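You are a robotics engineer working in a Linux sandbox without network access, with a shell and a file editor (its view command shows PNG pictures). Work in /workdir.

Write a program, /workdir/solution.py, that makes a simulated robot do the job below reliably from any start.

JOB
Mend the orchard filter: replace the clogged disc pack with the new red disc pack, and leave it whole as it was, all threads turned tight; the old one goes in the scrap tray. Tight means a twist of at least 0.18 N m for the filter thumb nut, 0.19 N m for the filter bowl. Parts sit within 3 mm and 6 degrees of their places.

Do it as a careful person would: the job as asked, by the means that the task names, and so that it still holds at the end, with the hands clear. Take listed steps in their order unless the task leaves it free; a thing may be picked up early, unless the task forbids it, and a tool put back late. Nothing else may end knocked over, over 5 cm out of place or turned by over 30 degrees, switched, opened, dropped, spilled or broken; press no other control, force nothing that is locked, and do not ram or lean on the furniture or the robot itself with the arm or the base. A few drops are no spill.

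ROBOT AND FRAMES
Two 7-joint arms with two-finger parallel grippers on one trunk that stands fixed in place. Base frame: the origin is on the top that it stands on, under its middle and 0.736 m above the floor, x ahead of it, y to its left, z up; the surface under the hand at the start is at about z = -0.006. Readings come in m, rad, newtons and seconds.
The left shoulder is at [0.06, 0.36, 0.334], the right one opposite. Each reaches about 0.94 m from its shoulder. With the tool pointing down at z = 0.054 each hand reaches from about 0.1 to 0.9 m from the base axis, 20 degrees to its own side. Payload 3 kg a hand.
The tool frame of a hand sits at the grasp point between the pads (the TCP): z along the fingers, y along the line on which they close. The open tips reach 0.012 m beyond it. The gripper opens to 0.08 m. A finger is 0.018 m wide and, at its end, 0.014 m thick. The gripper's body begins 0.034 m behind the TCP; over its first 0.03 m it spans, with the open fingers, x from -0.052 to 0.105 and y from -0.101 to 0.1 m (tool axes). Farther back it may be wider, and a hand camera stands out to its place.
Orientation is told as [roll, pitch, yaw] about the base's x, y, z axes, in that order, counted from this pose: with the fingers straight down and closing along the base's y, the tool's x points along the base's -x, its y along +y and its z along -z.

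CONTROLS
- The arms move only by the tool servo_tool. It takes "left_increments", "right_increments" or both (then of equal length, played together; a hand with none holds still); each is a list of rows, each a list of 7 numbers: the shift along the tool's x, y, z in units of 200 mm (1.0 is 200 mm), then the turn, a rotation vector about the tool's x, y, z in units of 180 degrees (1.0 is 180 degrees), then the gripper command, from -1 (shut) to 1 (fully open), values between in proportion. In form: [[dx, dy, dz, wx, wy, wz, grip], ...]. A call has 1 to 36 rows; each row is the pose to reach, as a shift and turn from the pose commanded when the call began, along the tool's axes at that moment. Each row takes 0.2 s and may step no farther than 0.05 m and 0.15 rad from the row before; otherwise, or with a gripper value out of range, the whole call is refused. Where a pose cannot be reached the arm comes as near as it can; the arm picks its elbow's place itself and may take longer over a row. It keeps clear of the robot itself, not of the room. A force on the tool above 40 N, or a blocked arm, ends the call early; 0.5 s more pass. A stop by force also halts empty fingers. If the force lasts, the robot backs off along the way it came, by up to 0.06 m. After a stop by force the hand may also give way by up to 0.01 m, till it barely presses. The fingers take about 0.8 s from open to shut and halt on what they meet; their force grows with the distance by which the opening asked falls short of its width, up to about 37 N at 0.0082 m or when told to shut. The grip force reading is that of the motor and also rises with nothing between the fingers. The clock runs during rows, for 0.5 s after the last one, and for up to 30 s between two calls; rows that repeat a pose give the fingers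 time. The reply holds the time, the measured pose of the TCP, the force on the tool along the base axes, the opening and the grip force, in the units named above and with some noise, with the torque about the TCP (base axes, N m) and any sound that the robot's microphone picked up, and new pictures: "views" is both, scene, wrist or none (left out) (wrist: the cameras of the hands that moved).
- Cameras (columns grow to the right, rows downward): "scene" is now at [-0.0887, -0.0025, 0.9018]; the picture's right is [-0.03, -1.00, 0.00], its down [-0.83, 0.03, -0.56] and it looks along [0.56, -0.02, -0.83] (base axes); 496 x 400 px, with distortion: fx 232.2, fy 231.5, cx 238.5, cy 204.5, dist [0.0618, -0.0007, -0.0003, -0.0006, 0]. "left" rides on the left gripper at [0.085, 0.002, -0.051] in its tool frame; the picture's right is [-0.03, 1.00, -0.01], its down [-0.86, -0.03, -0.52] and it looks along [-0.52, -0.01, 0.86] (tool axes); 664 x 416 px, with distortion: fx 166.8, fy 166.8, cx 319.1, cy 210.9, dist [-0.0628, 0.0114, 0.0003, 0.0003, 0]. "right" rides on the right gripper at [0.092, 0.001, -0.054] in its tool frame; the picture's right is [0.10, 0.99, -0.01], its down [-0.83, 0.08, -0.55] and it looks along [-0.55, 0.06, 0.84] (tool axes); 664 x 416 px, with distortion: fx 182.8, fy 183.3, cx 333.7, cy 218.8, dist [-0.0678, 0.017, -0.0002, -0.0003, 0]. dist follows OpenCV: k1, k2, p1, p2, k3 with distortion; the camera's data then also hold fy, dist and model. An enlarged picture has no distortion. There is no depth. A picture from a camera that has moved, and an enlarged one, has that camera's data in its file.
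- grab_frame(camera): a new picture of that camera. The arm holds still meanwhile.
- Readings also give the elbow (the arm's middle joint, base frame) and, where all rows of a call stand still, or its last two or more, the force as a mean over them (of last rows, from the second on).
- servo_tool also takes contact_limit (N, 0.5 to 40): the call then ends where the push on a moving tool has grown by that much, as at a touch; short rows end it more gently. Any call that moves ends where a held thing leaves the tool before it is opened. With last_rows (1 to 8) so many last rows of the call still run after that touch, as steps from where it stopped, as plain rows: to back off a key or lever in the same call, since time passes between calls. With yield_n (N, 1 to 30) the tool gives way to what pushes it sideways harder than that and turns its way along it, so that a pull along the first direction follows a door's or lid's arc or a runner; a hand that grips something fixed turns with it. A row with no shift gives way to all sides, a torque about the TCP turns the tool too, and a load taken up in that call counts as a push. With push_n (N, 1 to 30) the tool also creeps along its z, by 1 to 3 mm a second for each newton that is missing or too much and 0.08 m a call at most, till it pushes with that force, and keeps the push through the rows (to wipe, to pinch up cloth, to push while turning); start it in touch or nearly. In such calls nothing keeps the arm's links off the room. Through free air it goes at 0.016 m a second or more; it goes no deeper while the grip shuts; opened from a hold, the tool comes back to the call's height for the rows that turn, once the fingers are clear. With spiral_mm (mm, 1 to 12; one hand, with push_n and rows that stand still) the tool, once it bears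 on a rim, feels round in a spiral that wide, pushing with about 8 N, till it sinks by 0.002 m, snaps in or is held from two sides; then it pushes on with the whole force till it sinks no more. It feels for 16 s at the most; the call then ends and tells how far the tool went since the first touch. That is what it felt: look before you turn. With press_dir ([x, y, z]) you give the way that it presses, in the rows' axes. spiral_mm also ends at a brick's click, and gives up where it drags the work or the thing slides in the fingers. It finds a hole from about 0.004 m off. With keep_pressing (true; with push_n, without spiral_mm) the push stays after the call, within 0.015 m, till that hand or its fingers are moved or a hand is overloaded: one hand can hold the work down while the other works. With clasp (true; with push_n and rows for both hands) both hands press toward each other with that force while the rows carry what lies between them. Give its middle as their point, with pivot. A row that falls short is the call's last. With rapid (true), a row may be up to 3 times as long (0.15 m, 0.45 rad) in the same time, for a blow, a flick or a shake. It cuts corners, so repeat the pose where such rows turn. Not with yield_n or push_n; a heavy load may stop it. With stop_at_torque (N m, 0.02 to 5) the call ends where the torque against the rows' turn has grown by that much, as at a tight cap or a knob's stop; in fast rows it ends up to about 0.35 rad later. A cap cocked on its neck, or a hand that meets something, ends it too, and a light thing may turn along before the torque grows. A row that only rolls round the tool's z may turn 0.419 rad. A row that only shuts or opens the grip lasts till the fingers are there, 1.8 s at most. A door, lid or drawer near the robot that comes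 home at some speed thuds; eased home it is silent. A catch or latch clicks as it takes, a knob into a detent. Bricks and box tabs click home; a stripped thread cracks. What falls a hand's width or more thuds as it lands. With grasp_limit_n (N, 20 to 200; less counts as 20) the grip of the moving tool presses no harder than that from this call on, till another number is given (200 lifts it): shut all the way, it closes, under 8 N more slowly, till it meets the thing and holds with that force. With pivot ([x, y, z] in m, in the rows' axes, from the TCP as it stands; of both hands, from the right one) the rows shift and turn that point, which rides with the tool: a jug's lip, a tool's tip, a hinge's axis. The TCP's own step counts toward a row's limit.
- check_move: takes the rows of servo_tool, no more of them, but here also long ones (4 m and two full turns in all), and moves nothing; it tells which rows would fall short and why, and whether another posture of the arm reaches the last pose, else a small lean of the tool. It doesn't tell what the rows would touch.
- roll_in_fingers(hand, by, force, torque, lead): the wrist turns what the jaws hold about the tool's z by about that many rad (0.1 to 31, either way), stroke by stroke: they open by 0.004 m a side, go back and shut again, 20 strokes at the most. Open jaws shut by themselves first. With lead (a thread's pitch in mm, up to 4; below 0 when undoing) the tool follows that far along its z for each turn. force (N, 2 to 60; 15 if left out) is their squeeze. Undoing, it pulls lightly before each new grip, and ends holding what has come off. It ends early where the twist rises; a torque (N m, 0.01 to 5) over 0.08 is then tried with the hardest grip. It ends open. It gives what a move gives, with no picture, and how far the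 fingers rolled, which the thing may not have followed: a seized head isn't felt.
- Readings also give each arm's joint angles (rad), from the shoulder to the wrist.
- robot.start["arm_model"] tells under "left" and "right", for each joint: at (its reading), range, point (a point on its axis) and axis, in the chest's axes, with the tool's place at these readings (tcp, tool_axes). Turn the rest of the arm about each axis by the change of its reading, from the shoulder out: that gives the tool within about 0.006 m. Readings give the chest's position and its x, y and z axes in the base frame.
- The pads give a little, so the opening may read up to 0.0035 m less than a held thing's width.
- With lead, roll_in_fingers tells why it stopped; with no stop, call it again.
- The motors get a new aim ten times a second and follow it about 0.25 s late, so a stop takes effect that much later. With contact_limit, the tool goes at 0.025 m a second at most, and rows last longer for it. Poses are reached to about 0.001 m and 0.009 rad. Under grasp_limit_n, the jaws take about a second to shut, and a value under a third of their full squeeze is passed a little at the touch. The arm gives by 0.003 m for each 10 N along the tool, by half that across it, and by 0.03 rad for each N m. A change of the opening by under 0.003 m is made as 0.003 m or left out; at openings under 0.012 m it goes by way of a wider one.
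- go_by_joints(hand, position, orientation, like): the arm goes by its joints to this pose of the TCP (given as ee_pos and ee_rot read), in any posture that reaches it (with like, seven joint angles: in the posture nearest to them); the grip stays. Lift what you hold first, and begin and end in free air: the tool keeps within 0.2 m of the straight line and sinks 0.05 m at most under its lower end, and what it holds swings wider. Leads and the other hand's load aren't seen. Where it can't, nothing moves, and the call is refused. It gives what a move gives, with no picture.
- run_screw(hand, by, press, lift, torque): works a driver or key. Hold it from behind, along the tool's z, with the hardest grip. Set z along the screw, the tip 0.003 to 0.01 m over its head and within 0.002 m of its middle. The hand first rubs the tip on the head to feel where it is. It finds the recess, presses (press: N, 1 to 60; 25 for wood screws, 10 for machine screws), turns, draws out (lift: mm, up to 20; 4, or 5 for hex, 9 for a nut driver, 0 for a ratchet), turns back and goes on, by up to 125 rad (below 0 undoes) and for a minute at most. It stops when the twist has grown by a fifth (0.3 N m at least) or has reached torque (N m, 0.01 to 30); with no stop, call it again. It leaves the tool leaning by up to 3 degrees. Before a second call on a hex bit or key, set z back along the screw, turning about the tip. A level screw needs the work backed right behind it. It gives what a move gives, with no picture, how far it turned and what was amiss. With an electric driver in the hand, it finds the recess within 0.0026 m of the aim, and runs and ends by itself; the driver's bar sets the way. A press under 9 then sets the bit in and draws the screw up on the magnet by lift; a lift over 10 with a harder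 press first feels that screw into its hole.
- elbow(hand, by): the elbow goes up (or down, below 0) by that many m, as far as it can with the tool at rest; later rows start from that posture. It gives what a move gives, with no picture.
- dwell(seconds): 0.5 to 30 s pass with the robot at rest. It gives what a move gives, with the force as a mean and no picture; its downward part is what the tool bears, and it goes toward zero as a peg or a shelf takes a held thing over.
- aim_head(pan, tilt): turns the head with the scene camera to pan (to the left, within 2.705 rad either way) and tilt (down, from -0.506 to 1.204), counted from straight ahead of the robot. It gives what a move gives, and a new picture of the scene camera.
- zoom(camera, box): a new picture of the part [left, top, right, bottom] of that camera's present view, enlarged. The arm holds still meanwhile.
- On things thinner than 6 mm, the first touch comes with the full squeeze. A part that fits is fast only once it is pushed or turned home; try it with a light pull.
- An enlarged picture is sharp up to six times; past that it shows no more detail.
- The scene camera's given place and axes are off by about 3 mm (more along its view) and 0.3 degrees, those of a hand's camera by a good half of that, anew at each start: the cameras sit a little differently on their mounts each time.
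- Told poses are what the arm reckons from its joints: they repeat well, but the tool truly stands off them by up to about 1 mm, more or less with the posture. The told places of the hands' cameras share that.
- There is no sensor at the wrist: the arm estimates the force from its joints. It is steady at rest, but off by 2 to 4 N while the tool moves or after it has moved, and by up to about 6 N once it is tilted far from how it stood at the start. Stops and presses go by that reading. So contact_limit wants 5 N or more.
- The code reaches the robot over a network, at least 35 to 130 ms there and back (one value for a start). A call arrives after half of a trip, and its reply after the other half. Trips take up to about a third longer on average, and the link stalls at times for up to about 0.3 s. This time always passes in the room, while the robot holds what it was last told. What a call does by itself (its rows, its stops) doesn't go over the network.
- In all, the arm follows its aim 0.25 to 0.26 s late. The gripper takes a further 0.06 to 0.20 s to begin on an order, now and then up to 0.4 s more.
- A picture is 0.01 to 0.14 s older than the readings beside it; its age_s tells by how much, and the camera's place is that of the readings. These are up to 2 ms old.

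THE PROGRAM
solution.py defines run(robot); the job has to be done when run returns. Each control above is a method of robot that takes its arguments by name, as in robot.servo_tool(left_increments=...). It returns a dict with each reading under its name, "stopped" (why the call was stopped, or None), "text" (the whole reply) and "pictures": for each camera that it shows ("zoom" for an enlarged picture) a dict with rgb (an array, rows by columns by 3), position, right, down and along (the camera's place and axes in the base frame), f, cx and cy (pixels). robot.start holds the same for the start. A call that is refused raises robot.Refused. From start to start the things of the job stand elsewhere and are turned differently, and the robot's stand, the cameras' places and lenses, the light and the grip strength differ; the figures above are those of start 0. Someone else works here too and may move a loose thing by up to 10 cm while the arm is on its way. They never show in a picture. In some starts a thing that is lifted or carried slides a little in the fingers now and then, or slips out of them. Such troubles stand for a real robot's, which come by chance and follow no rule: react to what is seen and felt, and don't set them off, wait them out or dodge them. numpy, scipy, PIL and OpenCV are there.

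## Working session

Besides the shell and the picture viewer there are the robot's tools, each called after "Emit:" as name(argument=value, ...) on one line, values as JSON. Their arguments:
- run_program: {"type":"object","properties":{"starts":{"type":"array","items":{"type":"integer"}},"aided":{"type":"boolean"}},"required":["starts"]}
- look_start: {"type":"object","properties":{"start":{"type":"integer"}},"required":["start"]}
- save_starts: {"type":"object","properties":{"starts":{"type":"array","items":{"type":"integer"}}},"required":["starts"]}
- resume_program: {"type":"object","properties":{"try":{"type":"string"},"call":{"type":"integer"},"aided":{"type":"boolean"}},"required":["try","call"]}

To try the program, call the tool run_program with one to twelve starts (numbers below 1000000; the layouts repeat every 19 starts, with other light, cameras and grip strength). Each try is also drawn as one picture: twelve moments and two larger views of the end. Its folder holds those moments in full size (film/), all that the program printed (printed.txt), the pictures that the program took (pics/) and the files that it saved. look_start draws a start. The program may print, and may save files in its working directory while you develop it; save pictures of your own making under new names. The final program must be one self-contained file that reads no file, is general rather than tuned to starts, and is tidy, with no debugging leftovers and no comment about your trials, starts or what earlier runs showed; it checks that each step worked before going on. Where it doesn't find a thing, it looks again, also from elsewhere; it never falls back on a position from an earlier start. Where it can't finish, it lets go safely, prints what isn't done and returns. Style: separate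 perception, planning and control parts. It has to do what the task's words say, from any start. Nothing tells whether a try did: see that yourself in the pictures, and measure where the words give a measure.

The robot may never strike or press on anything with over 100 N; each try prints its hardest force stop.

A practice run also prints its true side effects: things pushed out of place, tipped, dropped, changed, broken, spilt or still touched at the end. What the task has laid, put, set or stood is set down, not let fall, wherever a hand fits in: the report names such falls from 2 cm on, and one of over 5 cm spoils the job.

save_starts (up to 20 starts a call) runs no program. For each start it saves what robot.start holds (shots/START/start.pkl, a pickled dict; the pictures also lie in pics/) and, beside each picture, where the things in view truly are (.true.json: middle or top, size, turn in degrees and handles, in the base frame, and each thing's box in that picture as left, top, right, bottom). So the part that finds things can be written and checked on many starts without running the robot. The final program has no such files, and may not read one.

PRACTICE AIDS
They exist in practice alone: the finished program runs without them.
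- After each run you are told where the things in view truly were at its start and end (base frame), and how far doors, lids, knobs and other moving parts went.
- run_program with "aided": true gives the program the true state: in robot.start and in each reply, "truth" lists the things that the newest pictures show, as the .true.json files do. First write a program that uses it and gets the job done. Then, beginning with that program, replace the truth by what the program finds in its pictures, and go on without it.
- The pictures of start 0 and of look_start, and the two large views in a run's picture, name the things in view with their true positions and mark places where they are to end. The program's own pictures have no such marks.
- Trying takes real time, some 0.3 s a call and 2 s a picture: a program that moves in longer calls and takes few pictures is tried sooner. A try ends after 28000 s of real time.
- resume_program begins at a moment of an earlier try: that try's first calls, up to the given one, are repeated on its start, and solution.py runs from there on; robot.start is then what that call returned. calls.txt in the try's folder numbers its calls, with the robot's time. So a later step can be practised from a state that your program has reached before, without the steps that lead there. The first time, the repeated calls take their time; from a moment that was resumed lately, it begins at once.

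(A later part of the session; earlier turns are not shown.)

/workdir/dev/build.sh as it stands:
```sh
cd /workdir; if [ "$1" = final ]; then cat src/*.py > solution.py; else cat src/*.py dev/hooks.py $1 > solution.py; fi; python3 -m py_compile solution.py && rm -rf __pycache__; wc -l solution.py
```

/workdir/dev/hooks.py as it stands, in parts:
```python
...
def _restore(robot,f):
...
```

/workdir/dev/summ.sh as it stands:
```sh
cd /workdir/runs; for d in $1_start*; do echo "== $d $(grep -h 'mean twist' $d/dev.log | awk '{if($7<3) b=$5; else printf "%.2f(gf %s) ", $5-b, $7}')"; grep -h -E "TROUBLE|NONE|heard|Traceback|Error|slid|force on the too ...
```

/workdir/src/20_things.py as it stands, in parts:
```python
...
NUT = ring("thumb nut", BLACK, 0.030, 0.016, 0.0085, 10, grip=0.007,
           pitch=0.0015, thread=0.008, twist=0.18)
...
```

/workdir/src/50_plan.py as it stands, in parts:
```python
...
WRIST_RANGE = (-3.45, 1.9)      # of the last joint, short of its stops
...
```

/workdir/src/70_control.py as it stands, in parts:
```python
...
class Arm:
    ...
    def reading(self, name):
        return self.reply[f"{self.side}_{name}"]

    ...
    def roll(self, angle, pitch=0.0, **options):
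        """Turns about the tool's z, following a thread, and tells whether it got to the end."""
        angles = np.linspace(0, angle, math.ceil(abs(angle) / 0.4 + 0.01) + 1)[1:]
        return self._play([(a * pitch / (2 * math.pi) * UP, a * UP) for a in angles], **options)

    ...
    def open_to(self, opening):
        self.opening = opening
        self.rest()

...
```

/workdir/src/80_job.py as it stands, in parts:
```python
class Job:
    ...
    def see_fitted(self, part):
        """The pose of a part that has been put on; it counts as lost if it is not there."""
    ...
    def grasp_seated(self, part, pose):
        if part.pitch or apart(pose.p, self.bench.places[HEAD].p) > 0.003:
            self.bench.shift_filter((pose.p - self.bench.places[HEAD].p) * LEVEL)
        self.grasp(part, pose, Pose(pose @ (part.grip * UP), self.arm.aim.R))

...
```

Emit:
run_program(starts=[53,100,101,102,103,104,105,106,107,108,109,117], aided=true)

```text
start 53: the program ran to its end; ended at 856 s after 590 calls; force stops 0; side effects: none; picture: runs/036_start53/film.png
truly, at the start (base frame, m): filter head middle [0.406, 0.083, 0.075], turned 162.0 degrees; red disc pack middle [0.534, -0.085, 0.015], turned 133.0 degrees; yellow disc pack middle [0.406, 0.083, 0.097], turned 162.0 degrees; blue disc pack middle [0.406, 0.083, 0.119], turned 162.0 degrees; filter collar middle [0.406, 0.083, 0.135], turned 162.0 degrees; filter thumb nut middle [0.406, 0.083, 0.15], turned 82.0 degrees; filter bowl middle [0.406, 0.083, 0.122], turned 162.0 degrees; clogged disc pack middle [0.406, 0.083, 0.075], turned 162.0 degrees; filter scrap top [0.149, 0.143, 0.0], turned 128.0 degrees; filter spares board middle [0.569, -0.088, 0.005], turned -162.0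 degrees; orchard filter leaflet middle [0.26, -0.235, 0.129], turned 133.0 degrees
truly, at the end (base frame, m): filter head middle [0.406, 0.083, 0.075], turned 162.0 degrees; red disc pack middle [0.406, 0.084, 0.075], turned -77.0 degrees; yellow disc pack middle [0.407, 0.083, 0.097], turned 157.0 degrees; blue disc pack middle [0.407, 0.083, 0.119], turned 146.0 degrees; filter collar middle [0.407, 0.083, 0.135], turned -92.0 degrees; filter thumb nut middle [0.406, 0.083, 0.148], turned -157.0 degrees; filter bowl middle [0.406, 0.083, 0.122], turned 69.0 degrees; clogged disc pack middle [0.157, 0.134, 0.011], turned 56.0 degrees; filter scrap top [0.149, 0.143, 0.0], turned 128.0 degrees
The filter is mended, and the clogged pack is in the tray.

start 100: the program ran to its end; ended at 812 s after 585 calls; force stops 0; side effects: none; picture: runs/036_start100/film.png
truly, at the start (base frame, m): filter head middle [0.564, -0.106, 0.076], turned 100.0 degrees; red disc pack middle [0.602, -0.323, 0.017], turned 100.0 degrees; yellow disc pack middle [0.564, -0.106, 0.099], turned 100.0 degrees; blue disc pack middle [0.564, -0.106, 0.121], turned 100.0 degrees; filter collar middle [0.564, -0.106, 0.137], turned 100.0 degrees; filter thumb nut middle [0.564, -0.106, 0.152], turned -41.0 degrees; filter bowl middle [0.564, -0.106, 0.126], turned 84.0 degrees; clogged disc pack middle [0.564, -0.106, 0.077], turned 100.0 degrees; filter scrap top [0.489, 0.186, 0.002], turned 99.0 degrees; scrap tray middle [0.489, 0.186, 0.013], turned 99.0 degrees; filter spares board middle [0.58, -0.386, 0.007], turned 72.0 degrees
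truly, at the end (base frame, m): filter head middle [0.564, -0.106, 0.076], turned 100.0 degrees; red disc pack middle [0.564, -0.106, 0.077], turned -95.0 degrees; yellow disc pack middle [0.564, -0.106, 0.099], turned 100.0 degrees; blue disc pack middle [0.564, -0.106, 0.121], turned 114.0 degrees; filter collar middle [0.563, -0.106, 0.137], turned 85.0 degrees; filter thumb nut middle [0.564, -0.106, 0.15], turned -35.0 degrees; filter bowl middle [0.564, -0.106, 0.123], turned -22.0 degrees; clogged disc pack middle [0.488, 0.185, 0.013], turned 159.0 degrees; filter scrap top [0.489, 0.186, 0.002], turned 99.0 degrees; orange t-shirt middle [0.306, -0.606, 0.035], its own corners (two of the hem, then the upper outer ends) [[0.372, -0.593, 0.005], [0.318, -0.606, 0.005], [0.257, -0.518, 0.005], [0.373, -0.672, 0.005]], the middle of its top edge [0.203, -0.613, 0.006], 21% lying open; small wash basket middle [0.301, -0.597, 0.031], turned 100.0 degrees
The filter is mended, and the clogged pack is in the tray.

start 101: the program ran to its end; ended at 856 s after 575 calls; force stops 0; side effects: none; picture: runs/036_start101/film.png
truly, at the start (base frame, m): filter head middle [0.401, -0.093, 0.071], turned 106.0 degrees; red disc pack middle [0.557, -0.252, 0.004], turned 118.0 degrees; yellow disc pack middle [0.401, -0.093, 0.094], turned 106.0 degrees; blue disc pack middle [0.401, -0.093, 0.116], turned 106.0 degrees; filter collar middle [0.401, -0.093, 0.132], turned 106.0 degrees; filter thumb nut middle [0.401, -0.093, 0.146], turned 104.0 degrees; filter bowl middle [0.401, -0.093, 0.119], turned 106.0 degrees; clogged disc pack middle [0.401, -0.093, 0.072], turned 106.0 degrees; filter scrap top [0.395, 0.149, -0.003], turned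 103.0 degrees; filter spares board middle [0.508, -0.336, 0.002], turned 122.0 degrees; scrap tray middle [0.395, 0.149, 0.008], turned 103.0 degrees
truly, at the end (base frame, m): filter head middle [0.401, -0.093, 0.071], turned 106.0 degrees; red disc pack middle [0.402, -0.093, 0.072], turned 163.0 degrees; yellow disc pack middle [0.401, -0.094, 0.094], turned 106.0 degrees; blue disc pack middle [0.402, -0.093, 0.116], turned 136.0 degrees; filter collar middle [0.401, -0.094, 0.132], turned 91.0 degrees; filter thumb nut middle [0.401, -0.093, 0.145], turned 173.0 degrees; filter bowl middle [0.401, -0.093, 0.119], turned 42.0 degrees; clogged disc pack middle [0.406, 0.152, 0.008], turned 31.0 degrees; filter scrap top [0.395, 0.149, -0.003], turned 103.0 degrees; orange t-shirt middle [0.286, -0.603, 0.031], its own corners (two of the hem, then the upper outer ends) [[0.351, -0.588, 0.001], [0.297, -0.603, 0.001], [0.234, -0.517, 0.0], [0.355, -0.667, 0.0]], the middle of its top edge [0.182, -0.613, 0.001], 21% lying open; small wash basket middle [0.28, -0.594, 0.026], turned 102.0 degrees
Trying again, since the fingers missed the collar.
The filter is mended, and the clogged pack is in the tray.

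start 102: the program ran to its end; ended at 837 s after 567 calls; force stops 0; side effects: none; picture: runs/036_start102/film.png
truly, at the start (base frame, m): filter head middle [0.501, -0.052, 0.07], turned 102.0 degrees; red disc pack middle [0.545, -0.268, 0.01], turned 102.0 degrees; yellow disc pack middle [0.501, -0.052, 0.092], turned 102.0 degrees; blue disc pack middle [0.501, -0.052, 0.114], turned 102.0 degrees; filter collar middle [0.501, -0.052, 0.13], turned 102.0 degrees; filter thumb nut middle [0.501, -0.052, 0.143], turned 102.0 degrees; filter bowl middle [0.501, -0.052, 0.117], turned 102.0 degrees; clogged disc pack middle [0.501, -0.052, 0.07], turned 102.0 degrees; filter scrap top [0.499, 0.159, -0.005], turned 89.0 degrees; filter spares board middle [0.493, -0.28, 0.0], turned 108.0 degrees; orchard filter leaflet middle [0.246, -0.138, 0.124], turned 110.0 degrees; scrap tray middle [0.499, 0.159, 0.006], turned 89.0 degrees
truly, at the end (base frame, m): filter head middle [0.5, -0.052, 0.07], turned 101.0 degrees; red disc pack middle [0.501, -0.052, 0.07], turned -124.0 degrees; yellow disc pack middle [0.501, -0.052, 0.092], turned 102.0 degrees; blue disc pack middle [0.501, -0.052, 0.114], turned -169.0 degrees; filter collar middle [0.501, -0.052, 0.13], turned 101.0 degrees; filter thumb nut middle [0.5, -0.052, 0.143], turned -171.0 degrees; filter bowl middle [0.5, -0.052, 0.117], turned -1.0 degrees; clogged disc pack middle [0.493, 0.157, 0.006], turned 162.0 degrees; filter scrap top [0.499, 0.159, -0.005], turned 89.0 degrees; orange t-shirt middle [0.277, -0.586, 0.029], its own corners (two of the hem, then the upper outer ends) [[0.343, -0.577, -0.001], [0.288, -0.587, -0.001], [0.232, -0.496, -0.002],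 [0.341, -0.656, -0.002]], the middle of its top edge [0.173, -0.588, -0.001], 21% lying open; small wash basket middle [0.272, -0.577, 0.024], turned 97.0 degrees
The filter is mended, and the clogged pack is in the tray.

start 103: the program ran to its end; ended at 844 s after 586 calls; force stops 0; side effects: none; picture: runs/036_start103/film.png
truly, at the start (base frame, m): filter head middle [0.477, -0.162, 0.069], turned 67.0 degrees; red disc pack middle [0.5, -0.391, 0.007], turned 79.0 degrees; yellow disc pack middle [0.477, -0.162, 0.092], turned 67.0 degrees; blue disc pack middle [0.477, -0.162, 0.114], turned 67.0 degrees; filter collar middle [0.477, -0.162, 0.13], turned 67.0 degrees; filter thumb nut middle [0.477, -0.162, 0.142], turned 67.0 degrees; filter bowl middle [0.477, -0.162, 0.119], turned -12.0 degrees; clogged disc pack middle [0.477, -0.162, 0.07], turned 67.0 degrees; filter scrap top [0.507, 0.128, -0.005], turned 90.0 degrees; filter spares board middle [0.578, -0.371, 0.0], turned 131.0 degrees; scrap tray middle [0.507, 0.128, 0.006], turned 90.0 degrees; orchard filter leaflet middle [0.239, -0.078, 0.123], turned 93.0 degrees
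truly, at the end (base frame, m): filter head middle [0.477, -0.162, 0.069], turned 67.0 degrees; red disc pack middle [0.477, -0.161, 0.07], turned 159.0 degrees; yellow disc pack middle [0.477, -0.161, 0.092], turned 68.0 degrees; blue disc pack middle [0.477, -0.161, 0.114], turned 105.0 degrees; filter collar middle [0.477, -0.162, 0.129], turned -173.0 degrees; filter thumb nut middle [0.477, -0.162, 0.142], turned 66.0 degrees; filter bowl middle [0.477, -0.162, 0.116], turned -76.0 degrees; clogged disc pack middle [0.494, 0.125, 0.006], turned 157.0 degrees; filter scrap top [0.507, 0.128, -0.005], turned 90.0 degrees; orange t-shirt middle [0.229, -0.593, 0.028], its own corners (two of the hem, then the upper outer ends) [[0.296, -0.59, -0.002], [0.24, -0.595, -0.002], [0.194, -0.498, -0.002], [0.285, -0.669, -0.002]], the middle of its top edge [0.126, -0.584, -0.002], 21% lying open; small wash basket middle [0.225, -0.583, 0.024], turned 91.0 degrees
Trying again, since a part slipped out of the fingers.
The filter is mended, and the clogged pack is in the tray.

start 104: the program ran to its end; ended at 902 s after 628 calls; force stops 0; side effects: none; picture: runs/036_start104/film.png
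truly, at the start (base frame, m): filter head middle [0.472, 0.09, 0.078], turned 157.0 degrees; red disc pack middle [0.607, -0.072, 0.019], turned 152.0 degrees; yellow disc pack middle [0.472, 0.09, 0.101], turned 157.0 degrees; blue disc pack middle [0.472, 0.09, 0.123], turned 157.0 degrees; filter collar middle [0.472, 0.09, 0.139], turned 157.0 degrees; filter thumb nut middle [0.472, 0.09, 0.152], turned -74.0 degrees; filter bowl middle [0.472, 0.09, 0.127], turned -43.0 degrees; clogged disc pack middle [0.472, 0.09, 0.079], turned 157.0 degrees; filter scrap top [0.193, 0.159, 0.004], turned 131.0 degrees
truly, at the end (base frame, m): filter head middle [0.472, 0.09, 0.078], turned 157.0 degrees; red disc pack middle [0.472, 0.09, 0.079], turned -178.0 degrees; yellow disc pack middle [0.472, 0.09, 0.101], turned 157.0 degrees; blue disc pack middle [0.472, 0.09, 0.123], turned 156.0 degrees; filter collar middle [0.473, 0.09, 0.139], turned 157.0 degrees; filter thumb nut middle [0.472, 0.09, 0.152], turned 88.0 degrees; filter bowl middle [0.472, 0.09, 0.125], turned 137.0 degrees; clogged disc pack middle [0.201, 0.17, 0.015], turned 37.0 degrees; filter scrap top [0.193, 0.159, 0.004], turned 131.0 degrees; orange t-shirt middle [0.602, -0.489, 0.037], its own corners (two of the hem, then the upper outer ends) [[0.641, -0.434, 0.007], [0.611, -0.481, 0.007], [0.506, -0.461, 0.007], [0.697, -0.49, 0.007]], the middle of its top edge [0.533, -0.567, 0.008], 21% lying open
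The filter is mended, and the clogged pack is in the tray.

start 105: the program ran to its end; ended at 841 s after 565 calls; force stops 0; side effects: none; picture: runs/036_start105/film.png
truly, at the start (base frame, m): filter head middle [0.455, -0.114, 0.074], turned 75.0 degrees; red disc pack middle [0.505, -0.363, 0.015], turned 86.0 degrees; yellow disc pack middle [0.455, -0.114, 0.097], turned 75.0 degrees; blue disc pack middle [0.455, -0.114, 0.119], turned 75.0 degrees; filter collar middle [0.455, -0.114, 0.135], turned 75.0 degrees; filter thumb nut middle [0.455, -0.114, 0.148], turned 75.0 degrees; filter bowl middle [0.455, -0.114, 0.123], turned -119.0 degrees; clogged disc pack middle [0.455, -0.114, 0.075], turned 75.0 degrees; filter scrap top [0.492, 0.155, 0.0], turned 91.0 degrees; filter spares board middle [0.486, -0.302, 0.005], turned 88.0 degrees
truly, at the end (base frame, m): filter head middle [0.455, -0.114, 0.074], turned 75.0 degrees; red disc pack middle [0.455, -0.113, 0.075], turned 86.0 degrees; yellow disc pack middle [0.455, -0.113, 0.097], turned 75.0 degrees; blue disc pack middle [0.455, -0.114, 0.119], turned 120.0 degrees; filter collar middle [0.455, -0.114, 0.135], turned 91.0 degrees; filter thumb nut middle [0.455, -0.114, 0.148], turned 146.0 degrees; filter bowl middle [0.455, -0.114, 0.122], turned -163.0 degrees; clogged disc pack middle [0.491, 0.153, 0.011], turned -48.0 degrees; filter scrap top [0.492, 0.155, 0.0], turned 91.0 degrees
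Trying again, since a part slipped out of the fingers.
The filter is mended, and the clogged pack is in the tray.

start 106: the program ran to its end; ended at 858 s after 576 calls; force stops 0; side effects: none; picture: runs/036_start106/film.png
truly, at the start (base frame, m): filter head middle [0.556, 0.053, 0.069], turned 126.0 degrees; red disc pack middle [0.601, -0.172, 0.007], turned 118.0 degrees; yellow disc pack middle [0.556, 0.053, 0.092], turned 126.0 degrees; blue disc pack middle [0.556, 0.053, 0.114], turned 126.0 degrees; filter collar middle [0.556, 0.053, 0.13], turned 126.0 degrees; filter thumb nut middle [0.556, 0.053, 0.143], turned 126.0 degrees; filter bowl middle [0.556, 0.053, 0.117], turned -115.0 degrees; clogged disc pack middle [0.556, 0.053, 0.07], turned 126.0 degrees; filter scrap top [0.423, 0.282, -0.005], turned 106.0 degrees; scrap tray middle [0.423, 0.282, 0.006], turned 106.0 degrees; filter spares board middle [0.531, -0.224, 0.0], turned 89.0 degrees
truly, at the end (base frame, m): filter head middle [0.556, 0.053, 0.069], turned 126.0 degrees; red disc pack middle [0.556, 0.054, 0.07], turned -94.0 degrees; yellow disc pack middle [0.556, 0.053, 0.092], turned 131.0 degrees; blue disc pack middle [0.556, 0.053, 0.114], turned -144.0 degrees; filter collar middle [0.555, 0.053, 0.13], turned -143.0 degrees; filter thumb nut middle [0.556, 0.053, 0.143], turned 5.0 degrees; filter bowl middle [0.556, 0.053, 0.116], turned 139.0 degrees; clogged disc pack middle [0.422, 0.28, 0.006], turned 162.0 degrees; filter scrap top [0.423, 0.282, -0.005], turned 106.0 degrees; orange t-shirt middle [0.307, -0.521, 0.028], its own corners (two of the hem, then the upper outer ends) [[0.372, -0.503, -0.002], [0.319, -0.52,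 -0.002], [0.252, -0.437, -0.002], [0.38, -0.582, -0.002]], the middle of its top edge [0.205, -0.536, -0.001], 21% lying open; small wash basket middle [0.302, -0.512, 0.024], turned 105.0 degrees
Trying again, since the thumb nut caught on its way down.
Trying again, since a part slipped out of the fingers.
The filter is mended, and the clogged pack is in the tray.

start 107: the program ran to its end; ended at 895 s after 597 calls; force stops 0; side effects: none; picture: runs/036_start107/film.png
truly, at the start (base frame, m): filter head middle [0.328, -0.057, 0.076], turned 131.0 degrees; red disc pack middle [0.542, -0.136, 0.017], turned 141.0 degrees; yellow disc pack middle [0.328, -0.057, 0.099], turned 131.0 degrees; blue disc pack middle [0.328, -0.057, 0.121], turned 131.0 degrees; filter collar middle [0.328, -0.057, 0.137], turned 131.0 degrees; filter thumb nut middle [0.328, -0.057, 0.151], turned -79.0 degrees; filter bowl middle [0.328, -0.057, 0.126], turned 57.0 degrees; clogged disc pack middle [0.328, -0.057, 0.077], turned 131.0 degrees; filter scrap top [0.194, 0.13, 0.002], turned 152.0 degrees; orange t-shirt middle [0.558, -0.506, 0.036], its own corners (two of the hem, then the upper outer ends) [[0.598, -0.452, 0.006], [0.566, -0.499, 0.006], [0.462, -0.473, 0.005], [0.652, -0.51, 0.005]], the middle of its top edge [0.485, -0.58, 0.006], 21% lying open
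truly, at the end (base frame, m): filter head middle [0.328, -0.057, 0.076], turned 131.0 degrees; red disc pack middle [0.328, -0.057, 0.077], turned 157.0 degrees; yellow disc pack middle [0.328, -0.057, 0.099], turned 116.0 degrees; blue disc pack middle [0.328, -0.057, 0.121], turned 130.0 degrees; filter collar middle [0.329, -0.057, 0.137], turned 132.0 degrees; filter thumb nut middle [0.328, -0.057, 0.15], turned -135.0 degrees; filter bowl middle [0.328, -0.057, 0.124], turned -107.0 degrees; clogged disc pack middle [0.191, 0.129, 0.013], turned 103.0 degrees; filter scrap top [0.194, 0.13, 0.002], turned 152.0 degrees; orange t-shirt middle [0.558, -0.506, 0.036], its own corners (two of the hem, then the upper outer ends) [[0.598, -0.452, 0.006], [0.566, -0.499, 0.006], [0.462, -0.473, 0.005], [0.652, -0.51, 0.005]], the middle of its top edge [0.485, -0.58, 0.006], 21% lying open; small wash basket middle [0.548, -0.503, 0.031], turned 142.0 degrees
The filter is mended, and the clogged pack is in the tray.

start 108: the program ran to its end; ended at 834 s after 585 calls; force stops 0; side effects: none; picture: runs/036_start108/film.png
truly, at the start (base frame, m): filter head middle [0.411, -0.013, 0.076], turned 150.0 degrees; red disc pack middle [0.516, -0.211, 0.017], turned 134.0 degrees; yellow disc pack middle [0.411, -0.013, 0.099], turned 150.0 degrees; blue disc pack middle [0.411, -0.013, 0.121], turned 150.0 degrees; filter collar middle [0.411, -0.013, 0.137], turned 150.0 degrees; filter thumb nut middle [0.411, -0.013, 0.151], turned -159.0 degrees; filter bowl middle [0.411, -0.013, 0.125], turned 38.0 degrees; clogged disc pack middle [0.411, -0.013, 0.077], turned 150.0 degrees; filter scrap top [0.292, 0.162, 0.002], turned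 125.0 degrees; filter spares board middle [0.566, -0.225, 0.007], turned 171.0 degrees
truly, at the end (base frame, m): filter head middle [0.411, -0.013, 0.076], turned 150.0 degrees; red disc pack middle [0.411, -0.013, 0.077], turned -106.0 degrees; yellow disc pack middle [0.411, -0.013, 0.099], turned 143.0 degrees; blue disc pack middle [0.411, -0.013, 0.121], turned 135.0 degrees; filter collar middle [0.411, -0.013, 0.136], turned 150.0 degrees; filter thumb nut middle [0.411, -0.013, 0.149], turned -139.0 degrees; filter bowl middle [0.411, -0.013, 0.123], turned -94.0 degrees; clogged disc pack middle [0.303, 0.17, 0.013], turned 60.0 degrees; filter scrap top [0.292, 0.162, 0.002], turned 125.0 degrees; orange t-shirt middle [0.528, -0.577, 0.035], its own corners (two of the hem, then the upper outer ends) [[0.576, -0.53, 0.005], [0.538, -0.571, 0.005], [0.439, -0.531, 0.005], [0.621, -0.596, 0.005]], the middle of its top edge [0.445, -0.64, 0.005], 21% lying open; small wash basket middle [0.519, -0.573, 0.031], turned 133.0 degrees
The filter is mended, and the clogged pack is in the tray.

start 109: the program ran to its end; ended at 820 s after 540 calls; force stops 0; side effects: none; picture: runs/036_start109/film.png
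truly, at the start (base frame, m): filter head middle [0.476, -0.082, 0.074], turned 119.0 degrees; red disc pack middle [0.581, -0.275, 0.015], turned 119.0 degrees; yellow disc pack middle [0.476, -0.082, 0.097], turned 119.0 degrees; blue disc pack middle [0.476, -0.082, 0.119], turned 119.0 degrees; filter collar middle [0.476, -0.082, 0.135], turned 119.0 degrees; filter thumb nut middle [0.476, -0.082, 0.148], turned 119.0 degrees; filter bowl middle [0.476, -0.082, 0.124], turned 105.0 degrees; clogged disc pack middle [0.476, -0.082, 0.075], turned 119.0 degrees; filter scrap top [0.421, 0.192, 0.0], turned 113.0 degrees; filter spares board middle [0.54, -0.289, 0.005], turned 138.0 degrees; scrap tray middle [0.421, 0.192, 0.011], turned 113.0 degrees
truly, at the end (base frame, m): filter head middle [0.476, -0.082, 0.074], turned 119.0 degrees; red disc pack middle [0.476, -0.082, 0.075], turned -106.0 degrees; yellow disc pack middle [0.476, -0.082, 0.097], turned 118.0 degrees; blue disc pack middle [0.476, -0.082, 0.119], turned 22.0 degrees; filter collar middle [0.476, -0.083, 0.135], turned 134.0 degrees; filter thumb nut middle [0.476, -0.082, 0.148], turned 68.0 degrees; filter bowl middle [0.476, -0.082, 0.122], turned 13.0 degrees; clogged disc pack middle [0.414, 0.187, 0.011], turned -136.0 degrees; filter scrap top [0.421, 0.192, 0.0], turned 113.0 degrees; orange t-shirt middle [0.335, -0.586, 0.033], its own corners (two of the hem, then the upper outer ends) [[0.401, -0.568, 0.004], [0.347, -0.585, 0.003], [0.28, -0.502, 0.003], [0.407, -0.647, 0.003]], the middle of its top edge [0.233, -0.6, 0.004], 21% lying open; small wash basket middle [0.33, -0.577, 0.029], turned 104.0 degrees
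The filter is mended, and the clogged pack is in the tray.

start 117: the program ran to its end; ended at 833 s after 572 calls; force stops 0; side effects: none; picture: runs/036_start117/film.png
truly, at the start (base frame, m): filter head middle [0.317, -0.025, 0.07], turned 134.0 degrees; red disc pack middle [0.471, -0.182, 0.003], turned 134.0 degrees; yellow disc pack middle [0.317, -0.025, 0.093], turned 134.0 degrees; blue disc pack middle [0.317, -0.025, 0.115], turned 134.0 degrees; filter collar middle [0.317, -0.025, 0.131], turned 134.0 degrees; filter thumb nut middle [0.317, -0.025, 0.145], turned -74.0 degrees; filter bowl middle [0.317, -0.025, 0.117], turned 134.0 degrees; clogged disc pack middle [0.317, -0.025, 0.071], turned 134.0 degrees; filter scrap top [0.177, 0.25, -0.004], turned 125.0 degrees; filter spares board middle [0.556, -0.139, 0.001], turned 148.0 degrees; scrap tray middle [0.177, 0.25, 0.007], turned 125.0 degrees
truly, at the end (base frame, m): filter head middle [0.317, -0.025, 0.07], turned 134.0 degrees; red disc pack middle [0.317, -0.025, 0.071], turned 149.0 degrees; yellow disc pack middle [0.317, -0.025, 0.093], turned 90.0 degrees; blue disc pack middle [0.317, -0.025, 0.115], turned -166.0 degrees; filter collar middle [0.318, -0.025, 0.131], turned -60.0 degrees; filter thumb nut middle [0.317, -0.025, 0.144], turned -48.0 degrees; filter bowl middle [0.317, -0.025, 0.117], turned 37.0 degrees; clogged disc pack middle [0.181, 0.254, 0.007], turned 25.0 degrees; filter scrap top [0.177, 0.25, -0.004], turned 125.0 degrees; orange t-shirt middle [0.522, -0.522, 0.029], its own corners (two of the hem, then the upper outer ends) [[0.567, -0.472, -0.001], [0.531, -0.516, -0.001], [0.43, -0.481, -0.001], [0.616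, -0.535, -0.001]], the middle of its top edge [0.443, -0.59, 0.0], 21% lying open; small wash basket middle [0.512, -0.518, 0.025], turned 137.0 degrees
The filter is mended, and the clogged pack is in the tray.
```

```bash
cd /workdir && sh dev/summ.sh 036 10; n=$(grep -n "caught on" runs/036_start106/dev.log | cut -d: -f1); sed -n "$((n-10)),$((n+14))p" runs/036_start106/dev.log | grep -v PRED | cut -c1-220; echo; n=$(grep -n "fingers missed" runs/036_start101/dev.log | cut -d: -f1); sed -n "$((n-8)),$((n+12))p" runs/036_start101/dev.log | grep -v PRED | cut -c1-220; ls runs/036_start101 | grep -v pkl; cat runs/036_start101/printed.txt
```

```text
== 036_start100 -0.02(gf 37) 0.04(gf 37) 0.39(gf 37) 0.41(gf 36) 
== 036_start101 0.26(gf 35) 0.42(gf 36) 
[326 502] TROUBLE the fingers missed the collar
[333 511]    find_loose collar [0.02, 0.03] NONE 1.2s
== 036_start102 0.34(gf 34) 0.43(gf 34) 
[361 541]    find_loose thumb nut [0.08, 0.13] NONE 0.8s
== 036_start103 0.39(gf 35) 0.46(gf 34) 
[207 349]    find_loose red disc pack [0.15, 0.37] NONE 1.5s
[297 454] TROUBLE a part slipped out of the fingers
== 036_start104 0.02(gf 31) -0.09(gf 31) 0.33(gf 31) 0.04(gf 32) 0.61(gf 31) 
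== 036_start105 0.30(gf 36) 0.50(gf 35) 
[184 318] TROUBLE a part slipped out of the fingers
[191 325]    find_loose clogged disc pack [0.19, 0.44] NONE 1.5s
== 036_start106 0.03(gf 29) 0.35(gf 29) 0.40(gf 29) 
[375 571] TROUBLE the thumb nut caught on its way down
[379 573] TROUBLE a part slipped out of the fingers
== 036_start107 0.04(gf 35) 0.17(gf 36) 0.23(gf 35) 0.47(gf 35) 
== 036_start108 0.00(gf 44) 0.00(gf 44) 0.47(gf 44) 0.64(gf 44) 
== 036_start109 0.37(gf 35) 0.42(gf 35) 
[267 430]    find_loose blue disc pack [0.02, 0.07] NONE 1.4s
== 036_start117 0.35(gf 28) 0.49(gf 28) 
[310 477]    find_loose collar [0.06, 0.5] NONE 1.3s
== 036_start53 0.01(gf 37) 0.37(gf 37) 0.56(gf 37) 
[331 495]    find_loose collar [0.04, 0.12] NONE 1.2s
[352 540]    at [520. -80.   5.] yaw 45 tilt 0 gaps [ 32.  32.   0. -10.] q [ 0.6  0.5 -0.   2.2  0.   0.4 -0.2]
[354 541]    find_loose thumb nut [0.96, 0.96] off [-0.1 -0.1  8.4] lean 0.0 ERR [ 0.  -0.5 -0.6] lean 0.0/0 0.9s
[364 553]    find_held thumb nut [0.81] hold [0.9 0.  7.5] tilt 0.2 (was [ 0.5 -0.2  7.7] 0.2) ERR [ 0.1 -0.6 -0.8] lean 0.1/0 0.1s
[364 553] put_on thumb nut
[366 557]    at [556.  54. 150.] yaw 135 tilt 0 gaps [126. 126. 126. 126.] q [ 0.5  0.4  0.3  1.8 -0.2  0.9 -1.5]
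[368 558]    find_upright collar [0.98] off [-0.3  0.4  0.2] lean 0.0 ERR [-0.  -0.6 -0.2] lean 0.0/0 0.1s
[371 560]    find_held thumb nut [0.9] hold [ 0.9 -0.  11.8] tilt 0.2 (was [0.9 0.  7.5] 0.2) ERR [-0.3 -0.2 -1. ] lean 0.2/0 0.1s
[374 564]     servo_tool stopped in row 5 (right hand): TOUCH z 165.6 F [-0.7  1.4  0.2] Tz 0.13 w 0.0278
[375 571]     servo_tool the right tool went since the first touch: [-0.0001, -0.0001, -0.0002]|stopped in row 2 (right hand): it sank and bears again, or is held from two sides; the commanded pose is now the measured on
[375 571] TROUBLE the thumb nut caught on its way down
[375 571] install thumb nut
[377 571]    find_held thumb nut [0.89] hold [ 0.9  0.  15.6] tilt 0.2 (was [ 0.9 -0.  11.8] 0.2) ERR [ 0.1 -0.1 -0.3] lean 0.2/0 0.1s
[377 571] put_on thumb nut
[379 573]     servo_tool stopped in row 3 (right hand): the held thing left the tool; the commanded pose is now the measured one z 206.2 F [ 0.   0.  -0.9] Tz 0.07 w 0.0
[379 573] TROUBLE a part slipped out of the fingers
[381 575] install thumb nut
[384 580]    at [556.  53. 150.] yaw 45 tilt 0 gaps [126. 126. 126. 126.] q [ 0.6  0.4  0.1  1.8 -0.   0.9 -0.1]
[386 581]    find_upright thumb nut [0.97] off [-0.1 -0.2  3. ] lean 0.0 ERR [ 0.2 -0.2 -0.4] lean 0.0/0 0.1s
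[386 581] screw_on thumb nut
[389 583]    at [556.  53. 150.] yaw 45 tilt 0 gaps [126. 126. 126. 126.] q [ 0.6  0.4  0.1  1.8 -0.   0.9 -0.1]
[391 584]    find_upright thumb nut [0.97] off [-0.1 -0.2  3. ] lean 0.0 ERR [ 0.2 -0.3 -0.3] lean 0.0/0 0.1s
[415 635]     servo_tool stopped in row 3 (right hand): the torque grew by the amount asked; the commanded pose is now the measured one z 151.2 F [-3.2  0.3 -0.6] Tz 0.09 w 0.0294
[427 645]     mean twist 0.039 gf 0

[310 480] install collar
[310 480] pick_up collar
[313 484]    at [ 661. -330.   98.] yaw 90 tilt 30 gaps [114. 114. 114. 114.] q [ 0.1  0.6  0.2  1.9 -0.8  1.  -0.8]
[315 485]    find_loose collar [0.92, 0.95] off [-0.6  0.3  5.2] lean 0.0 ERR [0.2 0.1 0.3] lean 0.0/0 1.3s
[317 491]    at [ 660. -380.    7.] yaw 0 tilt 0 gaps [37. 37. 37. 14.] q [-0.2  0.6  0.1  2.  -0.1  0.5  0.1]
[319 492]    find_loose collar [0.94, 0.94] off [ 0.3 -0.1  5. ] lean 0.0 ERR [ 0.5 -0.   0.3] lean 0.0/0 1.3s
[326 502] TROUBLE the fingers missed the collar
[328 504] install collar
[328 504] pick_up collar
[331 510]    at [ 660. -330.   98.] yaw 90 tilt 30 gaps [114. 114. 114. 114.] q [ 0.1  0.6  0.2  1.9 -0.8  1.  -0.8]
[333 511]    find_loose collar [0.02, 0.03] NONE 1.2s
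[335 514]    at [ 648. -332.  253.] yaw 105 tilt 30 gaps [269. 269. 260. 260.] q [-0.1  0.2  0.2  2.  -0.7  1.  -1.2]
[339 518]    at [ 648. -262.   98.] yaw 105 tilt 30 gaps [114. 114. 114. 114.] q [ 0.1  0.6  0.3  2.  -0.9  0.9 -0.8]
[341 519]    find_loose collar [0.93, 0.96] off [-0.9 -0.6  5.2] lean 0.0 ERR [-0.1  0.3  0.3] lean 0.0/0 1.2s
[343 525]    at [ 660. -311.    7.] yaw 0 tilt 0 gaps [37. 37. 37. 37.] q [-0.1  0.6  0.1  2.  -0.2  0.6  0.2]
calls.txt
dev.log
film
film.png
pics
printed.txt
solution.py
Trying again, since the fingers missed the collar.
The filter is mended, and the clogged pack is in the tray.
```

```bash
cd /workdir && awk '/screw_on thumb/{f=1} /install bowl/{f=0} f' runs/036_start107/dev.log | grep -v PRED | cut -c1-230; ls runs/036_start107/b*.pkl | tail -5; cat dev/x_torque.py; echo; awk '/screw_on thumb/{f=1} /install bowl/{f=0} f' runs/036_start101/dev.log | grep -v PRED | cut -c1-230
```

```text
[382 592] screw_on thumb nut
[385 598]    at [328. -57. 157.] yaw 210 tilt 0 gaps [43. 35. 35. 16.] q [ 0.7 -0.2  0.1  2.7  0.   0.7 -2.9]
[387 598]    find_upright thumb nut [0.98] off [-0.2 -0.2  2.9] lean 0.0 ERR [ 0.  -0.   0.3] lean 0.0/0 0.1s
[415 656]     servo_tool stopped in row 5 (right hand): the torque grew by the amount asked; the commanded pose is now the measured one z 157.8 F [-0.1 -1.1  1.3] Tz -0.09 w 0.0293
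[427 666]     mean twist -0.155 gf 0
[438 675]     mean twist -0.119 gf 35
[446 692]     servo_tool stopped in row 6 (right hand): the torque grew by the amount asked; the commanded pose is now the measured one z 155.8 F [-0.3 -0.2  0.2] Tz 0.0 w 0.0283
[458 702]     mean twist -0.152 gf 0
[469 712]     mean twist 0.014 gf 36
[473 717]     servo_tool stopped in row 2 (right hand): the torque grew by the amount asked; the commanded pose is now the measured one z 155.6 F [ 0.3 -1.   0.4] Tz -0.16 w 0.0283
[485 727]     mean twist -0.117 gf 0
[496 736]     mean twist 0.117 gf 35
[502 745]    at [328. -57. 157.] yaw 210 tilt 0 gaps [43. 35. 35. 16.] q [ 0.9 -0.2 -0.1  2.7 -0.   0.7 -2.8]
[504 746]    find_upright thumb nut [0.98] off [-0.2  0.  -4.4] lean 0.0 ERR [-0.2 -0.  -0.1] lean 0.0/0 0.1s
runs/036_start107/b327.pkl
runs/036_start107/b348.pkl
runs/036_start107/b365.pkl
runs/036_start107/b504.pkl
runs/036_start107/b520.pkl

def run(robot):
    r=_Proxy(robot); a=Arm(r,'right'); a.opening=0
    part=NUT if a.reading('grip_width')<0.030 else BOWL
    def show(tag):
        a._play([(0*UP,0*UP)]*4)
        t=r.zoom(camera='right',box=[280,150,390,220])
        o=_TR.get(_NAME[part.name],{})
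        print(tag,'j7 %.2f'%a.wrist,'Tz %.3f'%a.reading('torque')[2],'F',np.array(a.reading('wrist_force')),'w',a.reading('grip_width'),'gf',a.reading('gripper_force'),'z %.1f'%(1000*a.pose.p[2]),'yaw',o.get('yaw',o.get('turn')))
    show('start')
    a.roll(2.0,part.pitch); show('2.0')
    for k in range(14):
        a.roll(0.12,part.pitch); show('step')
    a.open_to(0.04); show('open')
    a.roll(-0.3); show('back')
    a.roll(0.15); show('fwd')
    a.roll(0.15); show('fwd')
    a.open_to(0); show('shut')
    for k in range(4):
        a.roll(0.06); show('step')
    a.open_to(0.04); show('open')

[412 605] screw_on thumb nut
[414 607] elbow     elbow [-0.1 -0.2  0.8  2.6  0.2  0.7  1. ] None
[416 609]    at [401. -93. 152.] yaw 0 tilt 0 gaps [95. 70. 35.  5.] q [-0.1 -0.2  0.7  2.6  0.2  0.7  0.5]
[418 610]    find_upright thumb nut [0.99] off [-0.3 -0.1  3.2] lean 0.0 ERR [ 0.  -0.5  0.2] lean 0.0/0 0.1s
[452 685]     servo_tool stopped in row 10 (right hand): the torque grew by the amount asked; the commanded pose is now the measured one z 150.9 F [ 1.2  1.2 -0.1] Tz 0.0 w 0.0284
[464 696]     mean twist 0.013 gf 0
[475 706]     mean twist 0.272 gf 35
[480 712]    at [401. -93. 152.] yaw 0 tilt 0 gaps [95. 70. 35.  5.] q [ 0.2 -0.1  0.4  2.6  0.1  0.7  0.6]
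[482 713]    find_upright thumb nut [0.98] off [ 0.2 -0.  -4. ] lean 0.0 ERR [ 0.3 -0.5  0. ] lean 0.0/0 0.1s
```

```bash
cd /workdir && cat > dev/x_107.py <<'E'

def run(robot):
    j=_restore(robot,'/workdir/runs/036_start107/b504.pkl'); a=j.arm; r=a.robot
    def yaw():
        r.zoom(camera='right',box=[280,150,390,220]); return _TR.get('filter thumb nut',{}).get('yaw')
    def series(angle,n):
        T=[]
        for _ in range(n): a.roll(angle/n); T.append(a.reading('torque')[2])
        return np.array(T)
    j.grasp_seated(NUT,j.see_fitted(NUT)); print('yaw',yaw())
    for k in range(2):
        a.open_to(0.04); a.roll(WRIST_RANGE[0]+0.5-a.wrist); T0=series(2.0,20); a.roll(-2.5); a.roll(0.5)
        a.open_to(0); T1=series(2.0,20); print('free %.3f +- %.3f'%(T0.mean(),T0.std()),'held %.3f'%T1.mean(),np.round(100*(T1-T0.mean())),'yaw',yaw())
    a.open_to(0.04); a.open_to(0); print('yaw',yaw())
    a.roll(-1.2); print('undone yaw',yaw())
    for k in range(8):
        T=series(0.2,6); print('twist %.2f'%(T.mean()-T0.mean()),'yaw',yaw())
E
sh dev/build.sh dev/x_107.py
```

```text
1779 solution.py
```

Emit:
resume_program(try="036_start107", call=504, aided=true)

```text
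start 107: the program ran to its end; ended at 876 s after 165 calls; force stops 0; side effects: filter nut is still touched; picture: runs/037_start107/film.png
truly, at the start (base frame, m): filter head middle [0.328, -0.057, 0.076], turned 131.0 degrees; red disc pack middle [0.542, -0.136, 0.017], turned 141.0 degrees; yellow disc pack middle [0.328, -0.057, 0.099], turned 131.0 degrees; blue disc pack middle [0.328, -0.057, 0.121], turned 131.0 degrees; filter collar middle [0.328, -0.057, 0.137], turned 131.0 degrees; filter thumb nut middle [0.328, -0.057, 0.151], turned -79.0 degrees; filter bowl middle [0.328, -0.057, 0.126], turned 57.0 degrees; clogged disc pack middle [0.328, -0.057, 0.077], turned 131.0 degrees; filter scrap top [0.194, 0.13, 0.002], turned 152.0 degrees; orange t-shirt middle [0.558, -0.506, 0.036], its own corners (two of the hem, then the upper outer ends) [[0.598, -0.452, 0.006], [0.566, -0.499, 0.006], [0.462, -0.473, 0.005], [0.652, -0.51, 0.005]], the middle of its top edge [0.485, -0.58, 0.006], 21% lying open
truly, at the end (base frame, m): filter head middle [0.328, -0.057, 0.076], turned 131.0 degrees; red disc pack middle [0.328, -0.057, 0.077], turned 157.0 degrees; yellow disc pack middle [0.328, -0.057, 0.099], turned 116.0 degrees; blue disc pack middle [0.328, -0.057, 0.121], turned 130.0 degrees; filter collar middle [0.329, -0.057, 0.137], turned 131.0 degrees; filter thumb nut middle [0.328, -0.057, 0.15], turned -135.0 degrees; filter bowl middle [0.5, 0.08, 0.068], turned 105.0 degrees; clogged disc pack middle [0.191, 0.129, 0.013], turned 103.0 degrees; filter scrap top [0.194, 0.13, 0.002], turned 152.0 degrees; orchard filter leaflet middle [0.2, -0.205, 0.131], turned 142.0 degrees; scrap tray middle [0.194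, 0.13, 0.013], turned 152.0 degrees; filter spares board middle [0.56, -0.077, 0.007], turned 180.0 degrees
yaw -135.0
free -0.100 +- 0.100 held 0.124 [ 33.  17.   7.  -1.  25.  44.  39.  18.   6.  16.   2.  55.  39.  19.  14.  -1. -10.  47.  46.  32.] yaw -135.0
free -0.108 +- 0.074 held 0.159 [ 44.  34.  25.   6.  27.  35.  32.  20. -13.   3.   5.  65.  38.  28.  23.  21.  -7.  64.  50.  37.] yaw -136.0
yaw -136.0
undone yaw -134.0
twist 0.13 yaw -134.0
twist 0.37 yaw -134.0
twist 0.38 yaw -134.0
twist 0.11 yaw -134.0
twist 0.31 yaw -135.0
twist 0.49 yaw -135.0
twist 0.15 yaw -135.0
twist 0.04 yaw -135.0
```

```bash
cd /workdir && sh dev/build.sh final && python3 - <<'E'
import ast,re,collections
s=open('/workdir/solution.py').read(); t=ast.parse(s)
words=collections.Counter(re.findall(r'[A-Za-z_]\w*',s))
names=set()
for n in ast.walk(t):
    if isinstance(n,(ast.FunctionDef,ast.ClassDef)): names.add(n.name)
    elif isinstance(n,ast.Name) and isinstance(n.ctx,ast.Store): names.add(n.id)
    elif isinstance(n,ast.Attribute) and isinstance(n.ctx,ast.Store): names.add(n.attr)
    elif isinstance(n,ast.alias): names.add((n.asname or n.name))
    elif isinstance(n,ast.arg): names.add(n.arg)
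print('once:',[n for n in names if words[n]<2])
for f in ast.walk(t):
    if isinstance(f,ast.FunctionDef):
        st={n.id for n in ast.walk(f) if isinstance(n,ast.Name) and isinstance(n.ctx,ast.Store)}|{a.arg for a in f.args.args}
        ld={n.id for n in ast.walk(f) if isinstance(n,ast.Name) and isinstance(n.ctx,ast.Load)}
        u=st-ld-{'_','self'}
        if u: print(f.name,u)
print(re.findall(r'truth|open\(|pickle|debug|start \d',s))
E
```

```text
1651 solution.py
once: ['__matmul__', 'run']
[]
```

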